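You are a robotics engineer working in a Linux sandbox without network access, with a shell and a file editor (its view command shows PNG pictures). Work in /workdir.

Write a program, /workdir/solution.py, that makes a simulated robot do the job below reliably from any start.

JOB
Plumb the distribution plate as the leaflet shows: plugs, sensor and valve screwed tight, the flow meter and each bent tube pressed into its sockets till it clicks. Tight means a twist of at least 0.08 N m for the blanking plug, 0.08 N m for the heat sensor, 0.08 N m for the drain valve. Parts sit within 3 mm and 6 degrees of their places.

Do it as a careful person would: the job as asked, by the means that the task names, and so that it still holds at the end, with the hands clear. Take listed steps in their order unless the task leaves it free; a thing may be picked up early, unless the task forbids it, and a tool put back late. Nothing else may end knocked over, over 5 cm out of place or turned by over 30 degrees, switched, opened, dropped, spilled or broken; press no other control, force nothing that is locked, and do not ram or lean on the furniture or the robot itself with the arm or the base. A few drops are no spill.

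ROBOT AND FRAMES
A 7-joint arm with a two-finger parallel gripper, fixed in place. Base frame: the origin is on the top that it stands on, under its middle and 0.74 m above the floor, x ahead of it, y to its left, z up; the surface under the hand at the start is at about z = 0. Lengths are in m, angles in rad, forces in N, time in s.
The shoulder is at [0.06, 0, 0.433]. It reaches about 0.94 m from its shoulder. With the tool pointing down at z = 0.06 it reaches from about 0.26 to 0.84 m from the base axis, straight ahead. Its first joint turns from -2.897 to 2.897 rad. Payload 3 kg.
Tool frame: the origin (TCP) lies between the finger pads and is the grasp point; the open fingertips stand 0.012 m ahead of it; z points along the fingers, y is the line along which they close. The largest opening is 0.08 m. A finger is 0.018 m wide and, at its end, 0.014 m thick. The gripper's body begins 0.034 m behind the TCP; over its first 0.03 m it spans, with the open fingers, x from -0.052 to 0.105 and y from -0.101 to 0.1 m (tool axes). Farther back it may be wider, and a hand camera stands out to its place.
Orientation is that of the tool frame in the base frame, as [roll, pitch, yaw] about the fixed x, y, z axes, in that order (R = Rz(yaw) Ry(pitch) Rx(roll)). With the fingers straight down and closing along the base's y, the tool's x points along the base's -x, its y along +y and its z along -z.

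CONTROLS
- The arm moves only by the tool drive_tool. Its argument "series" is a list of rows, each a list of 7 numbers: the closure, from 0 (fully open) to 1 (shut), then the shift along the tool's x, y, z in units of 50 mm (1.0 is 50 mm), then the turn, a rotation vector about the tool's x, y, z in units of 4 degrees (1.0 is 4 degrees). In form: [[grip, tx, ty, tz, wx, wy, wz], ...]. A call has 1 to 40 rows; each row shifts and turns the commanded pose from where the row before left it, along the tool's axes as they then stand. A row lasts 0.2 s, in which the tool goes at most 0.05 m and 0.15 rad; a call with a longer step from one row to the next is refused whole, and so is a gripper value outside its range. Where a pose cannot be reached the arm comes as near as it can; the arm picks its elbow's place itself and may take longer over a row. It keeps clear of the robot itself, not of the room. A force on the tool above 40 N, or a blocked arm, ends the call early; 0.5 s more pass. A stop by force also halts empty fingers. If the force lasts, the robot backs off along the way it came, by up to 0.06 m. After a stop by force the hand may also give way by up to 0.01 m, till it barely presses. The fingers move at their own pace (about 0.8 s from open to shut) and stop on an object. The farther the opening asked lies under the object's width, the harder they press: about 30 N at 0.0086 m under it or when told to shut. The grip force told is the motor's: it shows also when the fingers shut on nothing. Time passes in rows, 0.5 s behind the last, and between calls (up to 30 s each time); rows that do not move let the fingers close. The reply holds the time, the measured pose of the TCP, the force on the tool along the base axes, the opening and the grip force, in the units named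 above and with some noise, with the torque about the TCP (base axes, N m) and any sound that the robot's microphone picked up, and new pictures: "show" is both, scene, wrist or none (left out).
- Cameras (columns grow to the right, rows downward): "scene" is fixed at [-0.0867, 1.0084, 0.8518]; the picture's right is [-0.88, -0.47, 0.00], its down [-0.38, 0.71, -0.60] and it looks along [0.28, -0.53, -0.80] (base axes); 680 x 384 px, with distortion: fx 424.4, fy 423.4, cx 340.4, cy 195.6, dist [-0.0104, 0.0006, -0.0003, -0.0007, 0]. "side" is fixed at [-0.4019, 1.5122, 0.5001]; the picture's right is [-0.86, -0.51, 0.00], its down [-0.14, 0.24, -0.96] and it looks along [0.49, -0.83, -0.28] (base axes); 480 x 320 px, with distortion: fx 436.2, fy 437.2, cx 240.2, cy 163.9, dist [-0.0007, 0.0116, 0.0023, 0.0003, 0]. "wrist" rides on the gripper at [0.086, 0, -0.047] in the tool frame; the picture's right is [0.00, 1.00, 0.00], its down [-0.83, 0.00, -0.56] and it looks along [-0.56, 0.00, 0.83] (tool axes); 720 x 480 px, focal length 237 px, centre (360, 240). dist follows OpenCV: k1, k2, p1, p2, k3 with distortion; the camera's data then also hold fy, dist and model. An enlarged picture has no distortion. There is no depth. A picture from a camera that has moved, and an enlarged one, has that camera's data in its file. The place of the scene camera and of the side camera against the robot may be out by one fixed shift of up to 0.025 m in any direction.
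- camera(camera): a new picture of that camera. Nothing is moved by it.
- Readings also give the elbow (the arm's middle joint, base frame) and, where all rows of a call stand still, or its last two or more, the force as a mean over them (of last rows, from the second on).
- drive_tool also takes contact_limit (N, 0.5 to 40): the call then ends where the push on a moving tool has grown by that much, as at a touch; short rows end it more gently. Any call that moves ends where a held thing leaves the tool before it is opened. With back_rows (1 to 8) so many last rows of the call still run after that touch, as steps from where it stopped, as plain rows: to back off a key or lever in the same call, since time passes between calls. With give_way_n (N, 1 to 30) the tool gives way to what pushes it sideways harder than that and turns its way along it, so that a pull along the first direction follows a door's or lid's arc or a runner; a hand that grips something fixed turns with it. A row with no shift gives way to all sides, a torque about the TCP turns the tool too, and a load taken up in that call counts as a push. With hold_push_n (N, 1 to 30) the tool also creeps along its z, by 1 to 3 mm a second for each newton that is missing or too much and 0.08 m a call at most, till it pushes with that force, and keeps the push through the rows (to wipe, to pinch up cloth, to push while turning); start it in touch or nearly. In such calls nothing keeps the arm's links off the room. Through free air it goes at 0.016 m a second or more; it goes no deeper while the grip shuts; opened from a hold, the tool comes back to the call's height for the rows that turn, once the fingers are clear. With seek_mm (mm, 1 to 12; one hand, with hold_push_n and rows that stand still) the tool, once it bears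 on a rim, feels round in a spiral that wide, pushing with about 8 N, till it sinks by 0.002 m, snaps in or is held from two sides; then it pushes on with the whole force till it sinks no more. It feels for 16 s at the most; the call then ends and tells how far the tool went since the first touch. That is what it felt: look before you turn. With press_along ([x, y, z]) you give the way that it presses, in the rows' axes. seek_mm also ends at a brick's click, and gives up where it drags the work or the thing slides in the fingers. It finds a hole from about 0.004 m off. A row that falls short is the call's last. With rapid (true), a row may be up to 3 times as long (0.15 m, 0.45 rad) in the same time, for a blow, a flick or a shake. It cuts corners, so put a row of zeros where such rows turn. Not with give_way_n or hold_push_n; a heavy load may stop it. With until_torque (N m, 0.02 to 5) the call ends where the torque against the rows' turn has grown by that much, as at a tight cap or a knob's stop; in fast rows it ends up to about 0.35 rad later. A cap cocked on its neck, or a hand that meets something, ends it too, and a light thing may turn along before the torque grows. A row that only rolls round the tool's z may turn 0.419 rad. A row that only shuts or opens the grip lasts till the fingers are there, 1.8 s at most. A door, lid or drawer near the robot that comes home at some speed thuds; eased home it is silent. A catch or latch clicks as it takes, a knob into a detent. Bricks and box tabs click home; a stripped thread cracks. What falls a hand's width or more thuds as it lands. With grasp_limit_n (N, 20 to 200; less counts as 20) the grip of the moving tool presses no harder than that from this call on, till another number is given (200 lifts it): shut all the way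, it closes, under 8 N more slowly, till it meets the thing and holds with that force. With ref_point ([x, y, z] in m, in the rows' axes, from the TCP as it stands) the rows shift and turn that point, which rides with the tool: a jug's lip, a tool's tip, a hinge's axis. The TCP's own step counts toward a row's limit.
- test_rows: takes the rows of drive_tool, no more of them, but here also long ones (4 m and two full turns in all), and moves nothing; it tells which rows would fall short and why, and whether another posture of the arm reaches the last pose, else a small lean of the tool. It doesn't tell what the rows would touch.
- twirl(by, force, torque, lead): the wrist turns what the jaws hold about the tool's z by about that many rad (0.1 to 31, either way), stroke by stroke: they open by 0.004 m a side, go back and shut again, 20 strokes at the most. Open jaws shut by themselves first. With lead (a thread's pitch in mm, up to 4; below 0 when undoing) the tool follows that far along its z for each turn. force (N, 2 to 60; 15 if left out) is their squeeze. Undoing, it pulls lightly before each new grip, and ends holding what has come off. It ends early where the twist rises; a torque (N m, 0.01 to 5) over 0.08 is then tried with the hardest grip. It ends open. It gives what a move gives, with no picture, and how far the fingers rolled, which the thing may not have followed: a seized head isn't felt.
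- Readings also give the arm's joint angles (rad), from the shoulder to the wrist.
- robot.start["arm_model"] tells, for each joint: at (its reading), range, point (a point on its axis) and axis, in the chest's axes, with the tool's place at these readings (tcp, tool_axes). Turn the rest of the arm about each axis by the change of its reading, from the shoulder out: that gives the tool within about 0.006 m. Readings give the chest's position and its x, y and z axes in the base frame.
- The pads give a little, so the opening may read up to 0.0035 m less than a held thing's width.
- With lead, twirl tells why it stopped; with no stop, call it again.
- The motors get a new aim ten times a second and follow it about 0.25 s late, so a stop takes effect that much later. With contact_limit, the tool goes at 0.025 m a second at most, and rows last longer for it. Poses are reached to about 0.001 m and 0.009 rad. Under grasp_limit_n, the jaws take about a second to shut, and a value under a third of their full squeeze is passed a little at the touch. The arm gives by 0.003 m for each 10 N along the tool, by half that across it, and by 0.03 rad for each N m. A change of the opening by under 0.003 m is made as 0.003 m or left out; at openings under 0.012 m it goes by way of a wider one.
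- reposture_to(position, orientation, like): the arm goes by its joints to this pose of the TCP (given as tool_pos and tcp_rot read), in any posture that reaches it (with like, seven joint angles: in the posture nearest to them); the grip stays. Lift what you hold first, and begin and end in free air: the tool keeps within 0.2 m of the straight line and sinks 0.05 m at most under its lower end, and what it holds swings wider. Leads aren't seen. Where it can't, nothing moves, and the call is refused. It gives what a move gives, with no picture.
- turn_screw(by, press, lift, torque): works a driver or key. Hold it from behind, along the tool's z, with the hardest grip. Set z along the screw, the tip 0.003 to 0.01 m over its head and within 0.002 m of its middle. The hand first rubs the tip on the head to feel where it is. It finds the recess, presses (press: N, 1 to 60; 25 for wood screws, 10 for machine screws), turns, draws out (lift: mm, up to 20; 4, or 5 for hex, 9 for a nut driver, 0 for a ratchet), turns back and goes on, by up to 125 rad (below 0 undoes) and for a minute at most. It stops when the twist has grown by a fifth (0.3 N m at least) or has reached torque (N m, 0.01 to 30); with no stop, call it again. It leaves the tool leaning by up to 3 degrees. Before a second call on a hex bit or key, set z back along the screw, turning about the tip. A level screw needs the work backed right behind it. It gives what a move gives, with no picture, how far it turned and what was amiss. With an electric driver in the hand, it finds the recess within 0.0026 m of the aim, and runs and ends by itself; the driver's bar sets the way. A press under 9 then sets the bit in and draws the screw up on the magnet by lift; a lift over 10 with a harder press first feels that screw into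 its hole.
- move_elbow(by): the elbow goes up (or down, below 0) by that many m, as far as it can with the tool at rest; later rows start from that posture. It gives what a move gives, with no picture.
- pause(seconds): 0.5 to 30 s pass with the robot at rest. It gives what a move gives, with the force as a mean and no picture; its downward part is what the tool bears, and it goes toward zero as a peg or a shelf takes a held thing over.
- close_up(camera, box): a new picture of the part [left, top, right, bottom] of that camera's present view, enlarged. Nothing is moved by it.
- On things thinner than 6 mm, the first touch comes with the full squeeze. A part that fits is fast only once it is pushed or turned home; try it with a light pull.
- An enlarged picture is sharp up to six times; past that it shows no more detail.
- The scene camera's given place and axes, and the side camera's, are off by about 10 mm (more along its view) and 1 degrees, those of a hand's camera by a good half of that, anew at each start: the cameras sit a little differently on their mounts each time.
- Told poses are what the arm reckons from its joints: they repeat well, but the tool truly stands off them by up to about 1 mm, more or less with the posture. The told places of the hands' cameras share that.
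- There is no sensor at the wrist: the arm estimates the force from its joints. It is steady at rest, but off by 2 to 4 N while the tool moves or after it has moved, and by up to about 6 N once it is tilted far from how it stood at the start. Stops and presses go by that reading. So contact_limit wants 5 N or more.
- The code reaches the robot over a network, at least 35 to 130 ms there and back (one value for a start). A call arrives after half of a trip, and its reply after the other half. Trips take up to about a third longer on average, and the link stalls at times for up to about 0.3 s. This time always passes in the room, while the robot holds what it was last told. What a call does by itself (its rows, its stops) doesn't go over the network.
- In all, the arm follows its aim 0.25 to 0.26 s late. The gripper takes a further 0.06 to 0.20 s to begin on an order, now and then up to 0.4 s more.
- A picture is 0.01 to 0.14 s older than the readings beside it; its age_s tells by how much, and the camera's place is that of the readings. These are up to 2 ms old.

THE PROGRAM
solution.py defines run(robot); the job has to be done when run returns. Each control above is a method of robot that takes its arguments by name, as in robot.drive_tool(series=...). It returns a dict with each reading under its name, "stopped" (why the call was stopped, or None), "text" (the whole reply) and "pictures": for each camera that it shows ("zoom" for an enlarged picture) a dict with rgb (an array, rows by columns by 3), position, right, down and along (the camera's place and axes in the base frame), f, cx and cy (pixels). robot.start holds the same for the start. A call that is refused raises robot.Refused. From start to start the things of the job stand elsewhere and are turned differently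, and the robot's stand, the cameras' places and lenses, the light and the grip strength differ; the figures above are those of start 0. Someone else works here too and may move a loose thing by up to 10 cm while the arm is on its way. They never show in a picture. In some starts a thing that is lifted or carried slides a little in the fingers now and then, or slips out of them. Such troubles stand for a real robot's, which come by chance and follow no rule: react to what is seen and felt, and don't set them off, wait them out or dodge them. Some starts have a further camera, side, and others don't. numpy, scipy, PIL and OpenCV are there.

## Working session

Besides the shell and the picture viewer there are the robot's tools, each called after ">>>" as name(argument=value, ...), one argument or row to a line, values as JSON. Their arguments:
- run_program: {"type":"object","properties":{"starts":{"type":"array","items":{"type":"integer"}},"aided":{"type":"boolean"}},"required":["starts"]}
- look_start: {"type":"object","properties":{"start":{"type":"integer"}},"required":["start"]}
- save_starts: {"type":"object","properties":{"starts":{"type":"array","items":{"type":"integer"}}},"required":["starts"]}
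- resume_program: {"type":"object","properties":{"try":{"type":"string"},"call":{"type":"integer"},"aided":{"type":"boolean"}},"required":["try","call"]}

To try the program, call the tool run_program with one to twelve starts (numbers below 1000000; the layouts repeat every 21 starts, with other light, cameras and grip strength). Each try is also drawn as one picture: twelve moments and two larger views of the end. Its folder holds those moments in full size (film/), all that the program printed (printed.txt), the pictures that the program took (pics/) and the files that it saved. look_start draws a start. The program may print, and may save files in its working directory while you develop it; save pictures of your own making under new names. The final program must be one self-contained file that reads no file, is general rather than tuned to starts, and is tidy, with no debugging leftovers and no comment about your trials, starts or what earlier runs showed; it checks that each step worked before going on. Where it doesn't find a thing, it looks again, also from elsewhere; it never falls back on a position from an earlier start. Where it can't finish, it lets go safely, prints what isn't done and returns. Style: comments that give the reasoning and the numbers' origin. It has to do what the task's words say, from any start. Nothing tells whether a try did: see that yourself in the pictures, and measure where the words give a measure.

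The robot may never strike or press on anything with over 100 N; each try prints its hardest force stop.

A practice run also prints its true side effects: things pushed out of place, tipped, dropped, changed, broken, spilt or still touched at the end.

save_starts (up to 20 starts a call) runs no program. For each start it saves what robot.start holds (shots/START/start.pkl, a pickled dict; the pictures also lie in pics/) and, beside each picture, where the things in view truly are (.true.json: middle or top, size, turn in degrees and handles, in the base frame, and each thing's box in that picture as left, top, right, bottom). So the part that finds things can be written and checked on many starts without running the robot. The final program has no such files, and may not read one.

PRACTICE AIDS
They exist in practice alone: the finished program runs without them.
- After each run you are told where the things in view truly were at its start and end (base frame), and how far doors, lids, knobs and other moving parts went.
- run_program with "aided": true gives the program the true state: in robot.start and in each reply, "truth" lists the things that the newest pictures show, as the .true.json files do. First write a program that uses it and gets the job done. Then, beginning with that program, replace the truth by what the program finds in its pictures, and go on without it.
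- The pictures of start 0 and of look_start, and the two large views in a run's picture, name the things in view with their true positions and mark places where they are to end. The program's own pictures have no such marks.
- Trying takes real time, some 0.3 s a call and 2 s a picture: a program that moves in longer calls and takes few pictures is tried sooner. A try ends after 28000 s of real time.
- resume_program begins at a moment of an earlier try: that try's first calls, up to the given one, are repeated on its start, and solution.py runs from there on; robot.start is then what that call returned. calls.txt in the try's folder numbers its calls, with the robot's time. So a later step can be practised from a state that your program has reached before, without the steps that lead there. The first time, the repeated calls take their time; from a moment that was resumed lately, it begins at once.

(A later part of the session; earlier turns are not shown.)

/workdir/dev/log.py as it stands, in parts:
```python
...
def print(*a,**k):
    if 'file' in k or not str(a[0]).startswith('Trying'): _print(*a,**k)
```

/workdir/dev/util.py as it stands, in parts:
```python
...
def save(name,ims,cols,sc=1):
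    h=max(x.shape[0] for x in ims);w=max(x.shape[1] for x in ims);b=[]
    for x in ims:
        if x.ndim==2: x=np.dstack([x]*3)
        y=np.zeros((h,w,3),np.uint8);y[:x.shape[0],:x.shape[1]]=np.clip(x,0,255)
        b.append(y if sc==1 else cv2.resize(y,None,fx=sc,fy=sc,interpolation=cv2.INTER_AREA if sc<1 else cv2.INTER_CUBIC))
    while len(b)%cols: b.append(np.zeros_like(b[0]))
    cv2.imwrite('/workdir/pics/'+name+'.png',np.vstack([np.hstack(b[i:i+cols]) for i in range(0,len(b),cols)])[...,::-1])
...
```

>>> run_program(
  starts=[85,1006],
  aided=true,
)

```text
start 85: the program ran to its end; ended at 5 s after 19 calls; force stops 0; side effects: none; picture: runs/047_start85/film.png
truly, at the start (base frame, m): blanking plug middle [0.101, 0.494, 0.008], turned 131.0 degrees; blanking plug middle [0.451, 0.322, 0.008], turned -56.0 degrees; blanking plug middle [0.05, 0.39, 0.008], turned 41.0 degrees; heat sensor middle [0.449, 0.27, 0.014], turned -168.0 degrees; drain valve middle [0.226, 0.284, 0.019], turned -118.0 degrees; flow meter middle [0.439, 0.13, 0.022], turned 166.0 degrees; red bent tube middle [0.31, 0.25, 0.029], turned 0.0 degrees; white bent tube middle [0.3, 0.2, 0.03], turned -45.0 degrees; blue bent tube middle [0.422, 0.57, 0.025], turned -7.0 degrees; gold bent tube middle [0.195, 0.596, 0.037], turned -171.0 degrees; green bent tube middle [0.28, 0.757, 0.04], turned -18.0 degrees; orange bent tube middle [0.316, 0.124, 0.051], turned -90.0 degrees; silver bent tube middle [0.281, 0.804, 0.052], turned 34.0 degrees
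truly, at the end (base frame, m): blanking plug middle [0.101, 0.494, 0.008], turned 131.0 degrees; blanking plug middle [0.451, 0.322, 0.008], turned -56.0 degrees; blanking plug middle [0.05, 0.39, 0.008], turned 41.0 degrees; heat sensor middle [0.449, 0.27, 0.014], turned -168.0 degrees; drain valve middle [0.226, 0.284, 0.019], turned -118.0 degrees; flow meter middle [0.439, 0.13, 0.022], turned 166.0 degrees; red bent tube middle [0.31, 0.25, 0.029], turned 0.0 degrees; white bent tube middle [0.3, 0.2, 0.03], turned -45.0 degrees; blue bent tube middle [0.422, 0.57, 0.025], turned -7.0 degrees; gold bent tube middle [0.195, 0.596, 0.037], turned -171.0 degrees; green bent tube middle [0.28, 0.757, 0.04], turned -18.0 degrees; orange bent tube middle [0.316, 0.124, 0.051], turned -90.0 degrees; silver bent tube middle [0.281, 0.804, 0.052], turned 34.0 degrees

start 1006: the program ran to its end; ended at 4 s after 19 calls; force stops 0; side effects: none; picture: runs/047_start1006/film.png
truly, at the start (base frame, m): blanking plug middle [0.41, 0.456, 0.008], turned 160.0 degrees; blanking plug middle [0.295, 0.284, 0.008], turned -104.0 degrees; blanking plug middle [0.19, 0.17, 0.013], turned 90.0 degrees; heat sensor middle [0.457, 0.19, 0.014], turned -173.0 degrees; drain valve middle [0.41, 0.283, 0.019], turned -156.0 degrees; flow meter middle [0.149, 0.365, 0.021], turned 83.0 degrees; red bent tube middle [0.053, 0.38, 0.025], turned 10.0 degrees; white bent tube middle [0.3, 0.2, 0.03], turned -45.0 degrees; blue bent tube middle [0.28, 0.66, 0.029], turned -90.0 degrees; gold bent tube middle [0.189, 0.593, 0.037], turned -173.0 degrees; green bent tube middle [0.28, 0.757, 0.04], turned -18.0 degrees; orange bent tube middle [0.316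, 0.124, 0.051], turned -90.0 degrees; silver bent tube middle [0.281, 0.804, 0.052], turned 34.0 degrees
truly, at the end (base frame, m): blanking plug middle [0.41, 0.456, 0.008], turned 160.0 degrees; blanking plug middle [0.295, 0.284, 0.008], turned -104.0 degrees; blanking plug middle [0.19, 0.17, 0.013], turned 90.0 degrees; heat sensor middle [0.457, 0.19, 0.014], turned -173.0 degrees; drain valve middle [0.41, 0.283, 0.019], turned -156.0 degrees; flow meter middle [0.149, 0.365, 0.021], turned 83.0 degrees; red bent tube middle [0.053, 0.38, 0.025], turned 10.0 degrees; white bent tube middle [0.3, 0.2, 0.03], turned -45.0 degrees; blue bent tube middle [0.28, 0.66, 0.029], turned -90.0 degrees; gold bent tube middle [0.189, 0.593, 0.037], turned -173.0 degrees; green bent tube middle [0.28, 0.757, 0.04], turned -18.0 degrees; orange bent tube middle [0.316, 0.124, 0.051], turned -90.0 degrees; silver bent tube middle [0.281, 0.804, 0.052], turned 34.0 degrees
```

```bash
cd /workdir; for s in 85 1006; do cut -c1-460 runs/047_start$s/log.txt; done; cd dev; python3 -c "
from util import *
fs=[f for s in (85,1006) for f in sorted(glob.glob(f'/workdir/runs/047_start{s}/pics/*.png')) if '000_' not in f];print(fs)
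save('m',[cv2.resize(i,(440,440*i.shape[0]//i.shape[1])) for f in fs for i in [cv2.imread(f)[...,::-1]]],3)"
```

```text
   0    0 [ 0.86 -0.88  1.23  2.76  0.98  1.05  1.28] [-0.09  0.32  0.3 ]
   0    0 up.3 every row is in reach
   0    0 out every row is in reach
   1    0 fwd would fall short: row 3, 4, 5, 6, 7, 8, 9, 10, 11 (row 3: the arm would meet the robot's body; short by 0.019 m and 0.0 rad; another posture of the arm reaches the last pose)
   1    0 up.15 fwd would fall short: row 8, 9, 10, 11, 12, 13, 14, 15, 16, 17 (row 8: the arm would meet the robot's body; short by 0.007 m and 0.0 rad; another posture of the arm reaches the last pose)
   2    0 up.3 fwd would fall short: row 12, 13, 14, 15, 16, 17, 18, 19, 20, 21 (row 12: the arm would meet the robot's body; short by 0.028 m and 0.0 rad; another posture of the arm reaches the last pose)
   3    0 out fwd would fall short: row 11, 12, 13, 14, 15, 16, 17, 18 (row 11: the arm would meet the robot's body; short by 0.009 m and 0.0 rad; another posture of the arm reaches the last pose)
   8    1 elbow [-0.145, -0.121, 0.6569] [ 0.86 -0.88  1.23  2.76  0.98  1.05  1.28] t: 1.7 | tool_pos: [-0.0851, 0.3246, 0.2994] | tcp_rot: [3.142, 0.0, 3.141] | ft_force: [0.0, -0.2, 0.4] | ft_torque: [-0.01, 0.03, 0.02] | grip_width: 0.0799 | gripper_force: 0.1 | joint angles: [0.864, -0.876, 1.
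   8    1 fwd would fall short: row 3, 4, 5, 6, 7, 8, 9, 10, 11 (row 3: the arm would meet the robot's body; short by 0.019 m and 0.0 rad; another posture of the arm reaches the last pose)
  12    3 True [ 0.8  -1.04  0.75  2.32  0.63  1.69  1.33] [-0.09  0.32  0.55] [-0.149, -0.1348, 0.6451]
  15    3 fwd would fall short: row 2, 3, 4, 5, 6, 7, 8, 9, 10, 11 (row 2: the arm would meet the robot's body; short by 0.019 m and 0.0 rad; another posture of the arm reaches the last pose)
  17    3    REFUSED 1 reposture_to it found no way there; nothing moved
  19    3    REFUSED 1 reposture_to it found no way there; nothing moved
  20    3    REFUSED 1 reposture_to it found no way there; nothing moved
  20    3    NOHOP 1 [ 0.42  1.2   0.34  0.    0.   -1.2 ] [ 1.2  -0.25  0.    2.6  -0.    0.79  1.2 ] [ 0.8  -1.04  0.75  2.32  0.63  1.69  1.33]
  20    3 False [ 0.8  -1.04  0.75  2.32  0.63  1.69  1.33]
   0    0 [ 0.91 -0.91  1.11  2.73  0.89  1.13  1.32] [-0.08  0.33  0.33]
   0    0 up.3 every row is in reach
   0    0 out every row is in reach
   1    0 fwd would fall short: row 3, 4, 5, 6, 7, 8, 9, 10, 11 (row 3: the arm would meet the robot's body; short by 0.018 m and 0.0 rad; another posture of the arm reaches the last pose)
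   2    0 up.15 fwd would fall short: row 7, 8, 9, 10, 11, 12, 13, 14, 15, 16 (row 7: the arm would meet the robot's body; short by 0.009 m and 0.0 rad; another posture of the arm reaches the last pose)
   3    0 up.3 fwd would fall short: row 11, 12, 13, 14, 15, 16, 17, 18, 19, 20, 21 (row 11: the arm would meet the robot's body; short by 0.009 m and 0.0 rad; another posture of the arm reaches the last pose)
   3    0 out fwd would fall short: row 11, 12, 13, 14, 15, 16, 17 (row 11: the arm would meet the robot's body; short by 0.029 m and 0.0 rad; another posture of the arm reaches the last pose)
   7    1 elbow [-0.1361, -0.1331, 0.6571] [ 0.91 -0.91  1.11  2.73  0.89  1.13  1.32] t: 1.4 | tool_pos: [-0.0836, 0.3253, 0.3331] | tcp_rot: [-3.142, 0.0, -3.142] | ft_force: [-0.1, 0.1, 0.0] | ft_torque: [0.0, 0.0, 0.0] | grip_width: 0.08 | gripper_force: 0.0 | joint angles: [0.913, -0.906, 1.108,
   8    1 fwd would fall short: row 3, 4, 5, 6, 7, 8, 9, 10, 11 (row 3: the arm would meet the robot's body; short by 0.018 m and 0.0 rad; another posture of the arm reaches the last pose)
  12    3 True [ 0.78 -1.01  0.72  2.23  0.6   1.75  1.33] [-0.08  0.33  0.58] [-0.146, -0.126, 0.6532]
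  14    3 fwd would fall short: row 2, 3, 4, 5, 6, 7, 8, 9, 10, 11 (row 2: the arm would meet the robot's body; short by 0.017 m and 0.0 rad; another posture of the arm reaches the last pose)
  17    3    REFUSED 1 reposture_to it found no way there; nothing moved
  19    3    REFUSED 1 reposture_to it found no way there; nothing moved
  21    3    REFUSED 1 reposture_to it found no way there; nothing moved
  21    3    NOHOP 1 [ 0.42  1.2   0.34  0.    0.   -1.2 ] [ 1.2  -0.25  0.    2.6   0.    0.79  1.2 ] [ 0.78 -1.01  0.72  2.23  0.6   1.75  1.33]
  21    3 False [ 0.78 -1.01  0.72  2.23  0.6   1.75  1.33]
['/workdir/runs/047_start85/pics/007_zoom.png', '/workdir/runs/047_start85/pics/008_zoom.png', '/workdir/runs/047_start85/pics/011_scene.png', '/workdir/runs/047_start85/pics/013_scene.png', '/workdir/runs/047_start85/pics/014_side.png', '/workdir/runs/047_start85/pics/019_side.png', '/workdir/runs/047_start1006/pics/007_zoom.png', '/workdir/runs/047_start1006/pics/008_zoom.png', '/workdir/runs/047_start1006/pics/011_scene.png', '/workdir/runs/047_start1006/pics/013_scene.png', '/workdir/runs/047_start1006/pics/014_side.png', '/workdir/runs/047_start1006/pics/019_side.png']
```

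View /workdir/pics/m.png

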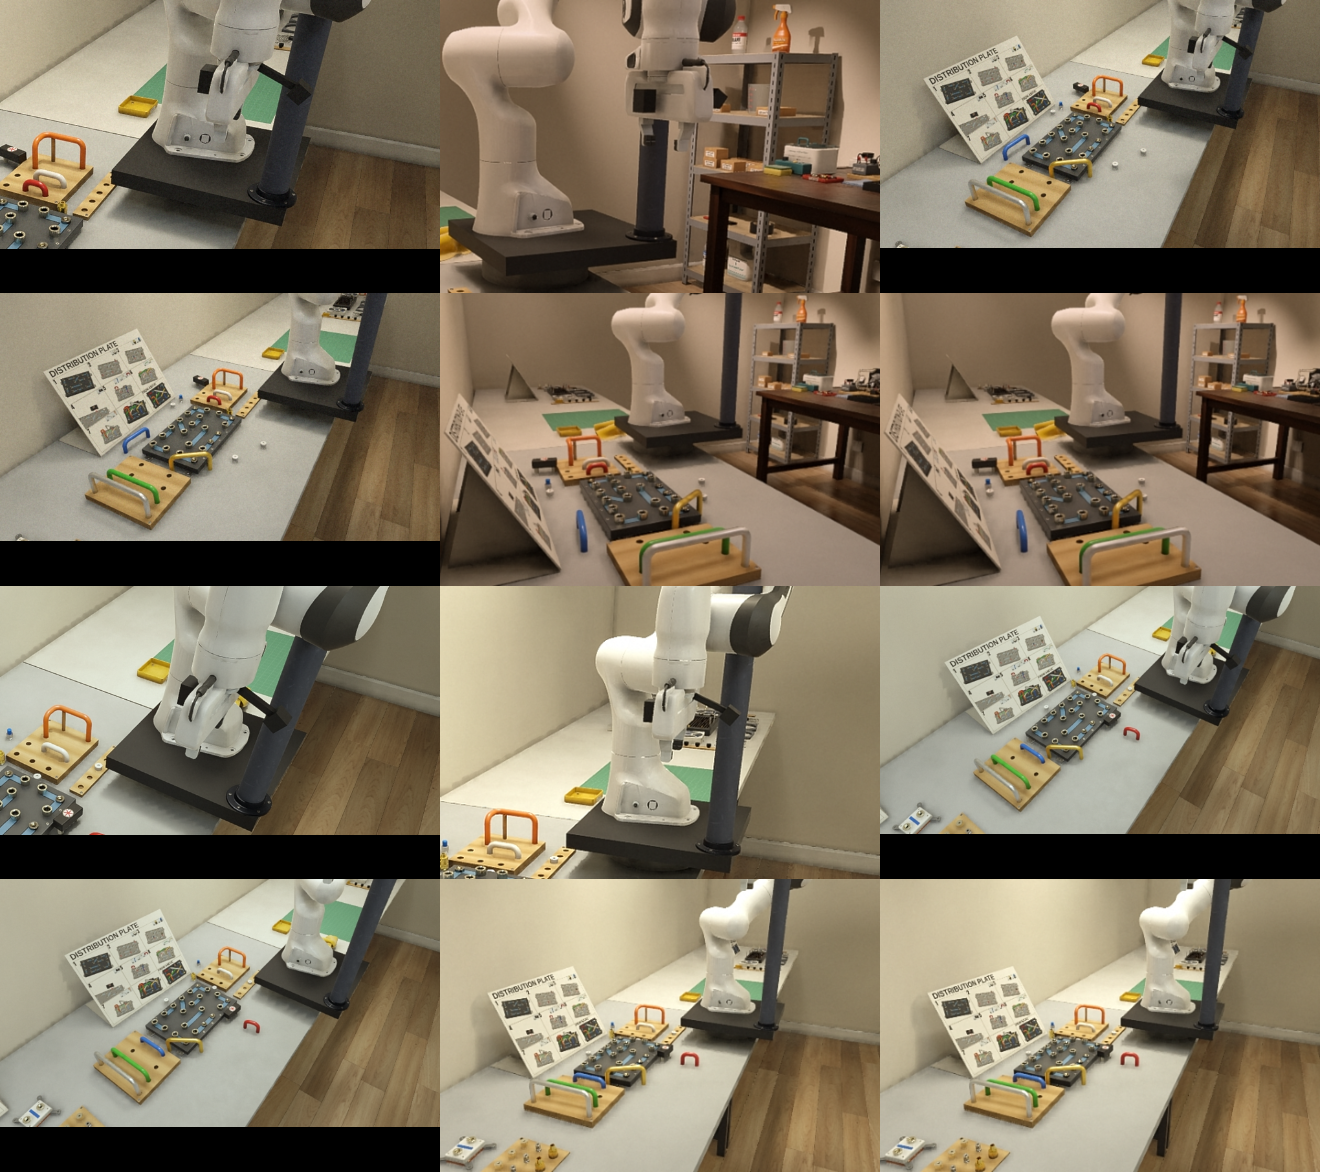

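```bash
cd /workdir; cat build.sh; cat src/55_motion.py; cat src/20_arm.py; cat src/45_world.py
```

```text
#!/bin/bash
# build.sh [dev file]: concatenates the sources, optionally with a development tail
cd /workdir
if [ -n "$1" ]; then cat src/*.py dev/exp_head.py "$@" > solution.py; else cat src/*.py > solution.py; fi
cat src/*.py > dev/lib.py
python3 -m py_compile solution.py && rm -rf __pycache__
python3 dev/check.py dev/lib.py
grep -h "^def \|^class " src/*.py | sed 's/[(:].*//' | sort | uniq -d

# ------------------------------------------------------------------------------------------------
# Moving through free air
# ------------------------------------------------------------------------------------------------

NO_LOAD = np.zeros((0, 3))
FINGER_SKIN = Shape(fingers(0.01)).skin(0.005)
PALM_SKIN = np.concatenate([skin[(skin[:, 2] > -0.065) == front] for front in (True, False)
                            for skin in [Shape(PALM).skin(0.01 if front else 0.02)]])


def finger_skin(opening):
    """Points on the fingers at an opening, or at each of many."""
    return FINGER_SKIN + np.multiply.outer(np.asarray(opening) / 2 - 0.005, np.sign(FINGER_SKIN[:, 1:2]) * Y)


def least_gap(things, hands, points, most=0.03):
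    """For each hand pose, how near the points that ride on the hand come to anything."""
    hands = np.asarray(hands)
    return clearance(things, points @ hands[:, :3, :3].transpose(0, 2, 1) + hands[:, None, :3, 3], most).min(1)


def links_room(arm, things, postures):
    """The room round forearm and wrist, whose balls are 0.06 m in radius; 0.01 m counts as a joint's 0.05 rad."""
    return 5 * (clearance(things, arm.joints.forward(postures)[2], 0.14).min(1) - 0.07)


def reach(arm, things, hands, like):
    """Postures for the hands, near the given ones, and their room, which is below 0 where the arm cannot be."""
    postures, room = arm.joints.solve(hands, like)
    return postures, np.minimum(room, links_room(arm, things, postures))


def toward_ease(hands):
    """The level direction from each hand toward where the arm is at ease, 0.55 m from the shoulder."""
    out = (hands[..., :3, 3] - [*SHOULDER, 0]) * [1, 1, 0]
    return unit(out) * np.sign(0.55 - length(out))[..., None]


def postures_for(arm, things, stations):
    """Postures for the hands in stations[0] from which they get to their further stations, and the least room."""
    def attempt(ahead, hands):
        first, room = reach(arm, things, hands[0], arm.joints.seeds(hands[0], ahead))
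        return first, np.min([room] + [reach(arm, things, later, first)[1] for later in hands[1:]], 0)

    stations = np.asarray(stations)
    postures, room = attempt(USUAL, stations)
    tight = np.flatnonzero(room < 0.1)
    if len(tight):
        # A wrist that is turned out soon meets its stops as the hand rises, so it needs a way out, too.
        exits = stations[0, tight].copy()
        exits[:, :3, 3] += 0.03 * toward_ease(exits) + 0.05 * Z
        others, more = attempt(WRIST_OUT, [*stations[:, tight], exits])
        better = more > room[tight]
        postures[tight[better]], room[tight[better]] = others[better], np.minimum(more[better], 0.1)
    return postures, room


def extend(arm, things, points, ladder, height):
    """Adds rungs to a ladder of poses and postures, up to the height if the arm gets there.

    It leads straight up as long as there is room, and else toward where the arm is at ease.
    """
    aside = toward_ease(ladder[0][0])
    while ladder[-1][0][2, 3] < height - 0.001 and len(ladder) < 30:
        T, posture = ladder[-1]
        rungs = np.array([shifted(T, 0.02 * way) for way in (Z, Z + aside, aside)])
        postures, room = reach(arm, things, rungs, posture)
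        gap, *gaps = least_gap(things, [T, *rungs, *(rungs + T) / 2], points)
        gaps = np.reshape(gaps, (2, 3)).min(0)
        good = (gaps > min(0.002, gap - 0.001)) & (room > min(0.03, links_room(arm, things, posture[None])[0]))
        if not good.any():
            return
        merit = np.minimum(room, AT_EASE) + np.sqrt(np.maximum(gaps, 0)) - [0, 0.01, 0.12]
        best = np.argmax(np.where(good, merit, -np.inf))
        ladder.append((rungs[best], postures[best]))


def hop(arm, T, posture):
    """Goes by the joints, in moves so short that they keep to the straight way. Tells whether it got there.

    While the wrist flips over, the robot takes only still shorter moves.
    """
    for _ in range(12):
        way = posture - arm.posture
        for share in np.array([1, 0.6, 0.3]) / (int(abs(way[:6]).max() / 1.2) + 1):
            stop = arm.posture + share * way
            if arm.reposture(T if share == 1 else arm.joints.forward(stop[None])[0][0], stop):
                break
        else:
            return False
        if share == 1:
            return True
    return False


def step_along(arm, rungs):
    """Follows the rungs of a ladder, by the joints if rows would fall short. Tells whether it got to the end."""
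    poses = [T for T, _ in rungs]
    if not arm.reaches(poses):
        return all(hop(arm, *rung) for rung in rungs)
    if poses:
        go(arm, poses)
    return True


def cross_over(arm, goal, posture, things, load, margin):
    """Takes the hand up, over and down to the goal, by the lowest way that is clear. Tells whether there is one.

    A carried part stays low, so that it would not fall far; the empty hand stays above the tallest
    part, since parts may have been moved since they were seen.
    """
    def clear(start, end):
        swept = np.linspace(start, end, int(abs(end - start).sum() / 0.06) + 2)
        return (least_gap(things, arm.joints.forward(swept)[0], points).min() >= margin and
                links_room(arm, things, swept).min() >= 0)

    points = np.r_[PALM_SKIN, finger_skin(arm.width), load]
    if least_gap(things, [goal], points)[0] < -0.002:
        return False
    lowest = max(-(points @ T[2, :3]).min() for T in (arm.pose, goal)) + (0.05 if len(load) else 0.12)
    up, down = [(arm.pose, arm.posture)], [(goal, posture)]
    for height in np.arange(max(lowest, min(arm.pose[2, 3], goal[2, 3])), 0.5, 0.02):
        for ladder in up, down:
            extend(arm, things, points, ladder, height)
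        if clear(up[-1][1], down[-1][1]):
            if not step_along(arm, up[1:]):
                break
            if clear(arm.posture, down[-1][1]) and hop(arm, *down[-1]):
                return step_along(arm, down[:-1][::-1])
            up = [(arm.pose, arm.posture)]
    return False


def travel(arm, goal, things, load=NO_LOAD, then=()):
    """Takes the hand, with the points of its load, to the goal, in a posture that suits the poses that come then.

    If need be it goes by way of an easy posture in the arm's middle, and then with a narrower margin.
    """
    (posture,), _ = postures_for(arm, things, [[T] for T in (goal, *then)])
    hubs = np.array([from_polar([0.42, polar(T)[1], z, 0, 0, (SPIN_LOW + SPIN_HIGH) / 2])
                     for z in (0.24, 0.38) for T in (arm.pose, goal)])
    for margin in 0.025, 0.01:
        if cross_over(arm, goal, posture, things, load, margin):
            return
        for hub in zip(hubs, postures_for(arm, things, [hubs])[0]):
            if all(cross_over(arm, *end, things, load, margin) for end in (hub, (goal, posture))):
                return
    raise Trouble('there is no clear way to a pose')


def leave_mast(arm):
    """Unfolds the arm toward the front if it starts so near the mast that no way would count as clear."""
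    if links_room(arm, [STAND], arm.posture[None])[0] < AT_EASE:
        hand = from_polar([0.42, 1.2, 0.34, 0, 0, -1.2])        # higher than the leaflet, and short of it
        if not hop(arm, hand, postures_for(arm, [STAND], [[hand]])[0][0]):
            go(arm, [hand])


def go(arm, poses, step=0.045, rest=1):
    """A move that nothing is expected to stop."""
    if not arm.follow(poses, step, rest):
        raise Trouble(f"the arm was stopped: {arm.reply['stopped']}")


def feel(arm, pose, limit=10):
    """Goes slowly to the pose, and stops at a touch. Tells whether it got there.

    The force reading jumps by some N when the arm sets off, so only a second stop at the same place counts.
    """
    last = np.inf
    for _ in range(5):
        if arm.follow([pose], 0.003, contact_limit=limit):
            return True
        left = apart(arm.pose, pose)[0]
        if left > last - 0.001:
            break
        last = left
    return False

# ------------------------------------------------------------------------------------------------
# The arm
# ------------------------------------------------------------------------------------------------

SHOULDER = np.array([0.06, 0.0])
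OPEN = 0.08                         # the gripper's largest opening
SPIN_LOW, SPIN_HIGH = -2.07, 3.64   # heading of the hand against the arm's own, from the last joint's range
AT_EASE = 0.15                      # a joint's room to its stop that is enough for any small move
# Postures for a hand straight ahead: the usual one, and one with the wrist turned to the far side of the hand,
# which lets the hand come nearer to the body.
USUAL, WRIST_OUT = np.array([[0, 0.3, 0, 2.3, 0, 0.7, 0], [0.3, 0.4, 0, 2.7, 2.3, 0, -2]])


def polar(T):
    """A hand pose as radius, bearing and height about the shoulder, tilt vector and spin."""
    x, y = T[:2, 3] - SHOULDER
    bearing = np.arctan2(y, x)
    R = rot(-Z * bearing) @ T[:3, :3]
    tilt = swing(-Z, R[:, 2])
    back = -(tilt.T @ R)[:, 0]
    middle = (SPIN_LOW + SPIN_HIGH) / 2
    spin = middle + wrap(np.arctan2(back[1], back[0]) - middle)
    return np.array([np.hypot(x, y), bearing, T[2, 3], *rotvec(tilt)[:2], spin])


def from_polar(c):
    R = rot(Z * c[1]) @ rot([c[3], c[4], 0]) @ hand_down(c[5])
    return frame(R, [*(SHOULDER + c[0] * np.array([np.cos(c[1]), np.sin(c[1])])), c[2]])


class Kinematics:
    """The arm's joints after robot.start['arm_model'], for many poses at once."""

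    def __init__(self, start):
        model, chest = start['arm_model'], np.array(start['chest position'])
        self.at, self.axes = np.array(model['at']), unit(np.array(model['axis']))
        self.points = np.array(model['point']) + chest
        self.low, self.high = np.array(model['range']).T
        self.tool = frame(np.array(model['tool_axes']).T, np.array(model['tcp']) + chest)

    def forward(self, q):
        """Tool poses, Jacobians, and the middles of balls that fill the arm from the elbow to the flange."""
        R, p = np.tile(np.eye(3), (len(q), 1, 1)), np.zeros((len(q), 3))
        axes, points = [], []
        for i in range(7):
            axes.append(R @ self.axes[i])
            points.append(R @ self.points[i] + p)
            R = R @ Rotation.from_rotvec(np.outer(q[:, i] - self.at[i], self.axes[i])).as_matrix()
            p = points[-1] - R @ self.points[i]
        T = np.tile(np.eye(4), (len(q), 1, 1))
        T[:, :3, :3], T[:, :3, 3] = R @ self.tool[:3, :3], R @ self.tool[:3, 3] + p
        J = np.stack([np.c_[np.cross(a, T[:, :3, 3] - b), a] for a, b in zip(axes, points)], 2)
        elbow, wrist, flange = points[3], points[4], points[6]
        return T, J, np.stack([elbow, wrist - 0.2 * axes[4], wrist - 0.12 * axes[4] + 0.045 * axes[5], wrist,
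                               wrist + 0.065 * axes[5], flange - 0.05 * axes[6], flange - 0.14 * axes[6]], 1)

    def seeds(self, poses, ahead):
        """Rough postures for the poses, made from one for a hand straight ahead."""
        c = np.array([polar(T) for T in poses])
        q = ahead + np.outer(c[:, 1], np.eye(7)[0])
        middle = (self.low[6] + self.high[6]) / 2
        q[:, 6] = middle + wrap(q[:, 6] - c[:, 5] - middle)
        return q

    def solve(self, poses, like):
        """Postures for the poses, near the given ones, and their room to the joints' stops (-1 where there is none)."""
        poses, q = np.asarray(poses), np.zeros((len(poses), 7)) + like
        # Joints 3 and 5 are dear, so that the elbow leaves the arm's plane only where it has to.
        ease = np.array([1, 1, 0.15, 1, 0.5, 1, 1])
        left, busy = np.zeros(len(q)), np.arange(len(q))
        for k in range(30):
            now = q[busy]
            T, J, _ = self.forward(now)
            turn = Rotation.from_matrix(poses[busy, :3, :3] @ T[:, :3, :3].transpose(0, 2, 1)).as_rotvec()
            error = np.c_[poses[busy, :3, 3] - T[:, :3, 3], turn][..., None]
            # The arm's spare freedom takes the joints away from their stops.
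            wish = (k < 24) * ((np.clip(now, self.low + AT_EASE, self.high - AT_EASE) - now) * ease)[..., None]
            WJt = (J * ease).transpose(0, 2, 1)
            step = (wish + WJt @ np.linalg.solve(J @ WJt + 1e-4 * np.eye(6), error - J @ wish))[..., 0]
            most = abs(step).max(1, keepdims=True)
            q[busy] = np.clip(now + step * 0.4 / np.maximum(most, 0.4), self.low, self.high)
            left[busy] = length(error[..., 0])
            busy = busy[most[:, 0] > 0.0005]
            if not len(busy):
                break
        room = np.minimum(q - self.low, self.high - q)
        # With joint 5 below 0 the forearm's strut meets the upper arm up to 0.2 rad before the elbow's stop.
        room[:, 3] += 0.2 * np.minimum(np.sin(q[:, 4]), 0)
        return q, np.where(left < 0.002, room.min(1), -1)


class Arm:
    """Turns poses into the robot's rows. Each move starts from the measured pose, so errors do not add up."""

    def __init__(self, robot):
        self.robot = robot
        self.joints = Kinematics(robot.start)
        self.opening, self.sounds = OPEN, []
        self.note(robot.start)

    def note(self, reply):
        self.reply = reply
        self.pose = frame(Rotation.from_euler('xyz', reply['tcp_rot']).as_matrix(), reply['tool_pos'])
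        self.force, self.width = np.array(reply['ft_force']), reply['grip_width']
        self.posture = np.array(reply['joint angles'])
        self.sounds += [line for line in reply['text'].splitlines() if line.startswith('heard')]
        return reply

    def rows(self, poses, step=0.045, turn=0.14):
        rows, A = [], self.pose
        for B in poses:
            shift, spin = B[:3, 3] - A[:3, 3], rotvec(A[:3, :3].T @ B[:3, :3])
            n = int(np.ceil(max(length(shift) / step, length(spin) / turn)))
            for k in range(n):
                R = A[:3, :3] @ rot(spin * k / n)
                rows.append([1 - self.opening / OPEN, *(R.T @ shift / n / 0.05), *(spin / n / (4 * DEG))])
            A = B
        return np.array(rows).tolist()

    def follow(self, poses, step=0.045, rest=1, **options):
        """Goes straight from pose to pose. Tells whether the whole way was gone."""
        rows = self.rows(poses, step) + [[1 - self.opening / OPEN] + [0.0] * 6] * rest
        replies = (self.note(self.robot.drive_tool(series=some, **options)) for some in batches(rows, 40))
        return not any(reply['stopped'] for reply in replies)

    def reaches(self, poses):
        try:
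            rows = self.rows(poses, 0.12, 0.5)
            return not rows or 'fall short' not in self.robot.test_rows(series=rows)['text']
        except self.robot.Refused:
            return False

    def reposture(self, T, posture):
        """Goes to T by the joints. Tells whether the robot found a way."""
        angles = Rotation.from_matrix(T[:3, :3]).as_euler('xyz')
        try:
            self.note(self.robot.reposture_to(position=T[:3, 3].tolist(), orientation=angles.tolist(),
                                              like=posture.tolist()))
        except self.robot.Refused:
            return False
        if self.reply['stopped']:
            raise Trouble(f"the arm was stopped: {self.reply['stopped']}")
        return True

    def grip(self, opening):
        self.opening = float(np.clip(opening, 0, OPEN))
        self.follow([])

# ------------------------------------------------------------------------------------------------
# What stands on the table
# ------------------------------------------------------------------------------------------------


class Thing:
    """A model at a pose."""

    def __init__(self, model, pose):
        self.model, self.pose = model, pose
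        self.views = []             # the close pictures that the pose was last taken from
        self.troubles = 0           # how often handling it went wrong


def distance(things, points, most=0.02):
    """How far each point is from the things, up to most."""
    flat = points.reshape(-1, 3)
    gap = np.full(len(flat), float(most))
    for thing in things:
        shape = thing.model.shape
        local = put(inv(thing.pose), flat)
        near = np.flatnonzero(((local > shape.low - most) & (local < shape.high + most)).all(1))
        for chunk in batches(near, 4000):
            gap[chunk] = np.minimum(gap[chunk], shape.distance(local[chunk]))
    return gap.reshape(points.shape[:-1])


def clearance(things, points, most=0.02):
    """How far each point is from the things and from the table, up to most."""
    return np.minimum(distance(things, points, most), points[..., 2])


def hides(things, points, eye):
    """Which points the things hide from the eye."""
    behind = np.zeros(len(points), bool)
    for thing in things if len(points) else ():
        back = inv(thing.pose)
        behind |= thing.model.shape.hides(put(back, points), put(back, eye))
    return behind


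def screen(things):
    """A test for the points that the things or the hand hide from a view."""
    def hidden(points, view):
        on_hand = length(view.eye - view.hand[:3, 3]) < 0.12        # then the camera's own box is not in the way
        hand = Thing(Model(fingers(view.opening) + PALM[:1 if on_hand else None]), view.hand)
        return hides([hand, *things], points, view.eye)

    return hidden


def plate_model():
    pieces, outline = [box([-0.15, -0.1, 0], [0.15, 0.1, PLATE_TOP])], []
    for side in 1, -1:                  # the brackets that hold it down
        pieces += [box([side * 0.15, y - 0.012, 0], [side * 0.166, y + 0.012, 0.003]) for y in (0.07, -0.07)]
    for n in NODES:                     # the rim, and the bore at the bottom of its chamfer
        radius, top, bore, depth = (PORT_RADIUS, PORT_TOP, 0.0057, 0.001) if n in PORTS else \
            (SOCKET_RADIUS, SOCKET_TOP, 0.0071, 0.0018)
        pieces.append(rod(node(n, PLATE_TOP), node(n, top - depth), radius))
        outline += [circle(node(n, top - 0.0004), radius), circle(node(n, top - depth), bore)]
    points, normals = channel_borders()
    return Model(pieces, outline + [lines(points, np.cross(Z, normals))])


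def board(size, extra=()):
    low, high = np.array(size) * [-0.5, -0.5, 0], np.array(size) * [0.5, 0.5, 1]
    edges = box_edges(low, high)
    return Model([box(low, high), *extra], [edges[edges[:, 2] > 0]])


LEAFLET_FACE = frame(rot(X * 62 * DEG))


def leaflet_model():
    """A sheet that leans back from its foot on the x axis: its edges, panel lines and the view from above."""
    along = [(-0.21, 0.21, 0), (-0.2, 0.2, 0.007), (-0.2, 0.2, 0.094), (0.083, 0.185, 0.009), (0.083, 0.185, 0.078)]
    upward = [(x, 0, 0.15) for x in (-0.21, -0.067, 0.068, 0.21)] + [(x, 0.009, 0.078) for x in (0.083, 0.185)]
    ends = [[[a, y, 0], [b, y, 0]] for a, b, y in along] + [[[x, a, 0], [x, b, 0]] for x, a, b in upward]
    return Model([box([-0.21, 0, -0.16], [0.21, 0.302, 0], LEAFLET_FACE)],
                 [straight(*put(LEAFLET_FACE, pair)) for pair in ends])


PLATE, LEAFLET = plate_model(), leaflet_model()
# What the hand keeps off is 4 mm wider than the sheet, whose side edges show poorly, and has the stand's ledge.
LEAFLET_BODY = Model([box([-0.214, 0, -0.16], [0.214, 0.306, 0], LEAFLET_FACE),
                      box([-0.214, -0.005, 0], [0.214, 0.01, 0.006])])
# The wooden racks lie square to the plate. One has a post that props up the orange tube.
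BOARDS = [board([0.184, 0.22, 0.02]),
          board([0.19, 0.16, 0.02], [rod([0.075, 0.018, 0.02], [0.075, 0.018, 0.084], 0.005)]),
          board([0.2, 0.036, 0.01])]
# The bench ends at a wall, 0.41 m behind the plate's middle.
WALL = Model([box([-2, 0.41, 0], [2, 1, 2])])
# The slab that the robot is bolted to, its pedestal, the robot's foot and its mast, in the base frame.
STAND = Thing(Model([box([-0.25, -0.1305, 0.065], [0.1475, 0.2165, 0.102]),
                     rod([-0.01, 0.045, 0], [-0.01, 0.045, 0.07], 0.125),
                     rod([0.04, 0, 0.1], [0.04, 0, 0.3], 0.095),
                     rod([-0.2, 0.16, 0.1], [-0.2, 0.16, 1], 0.07)]), np.eye(4))
```

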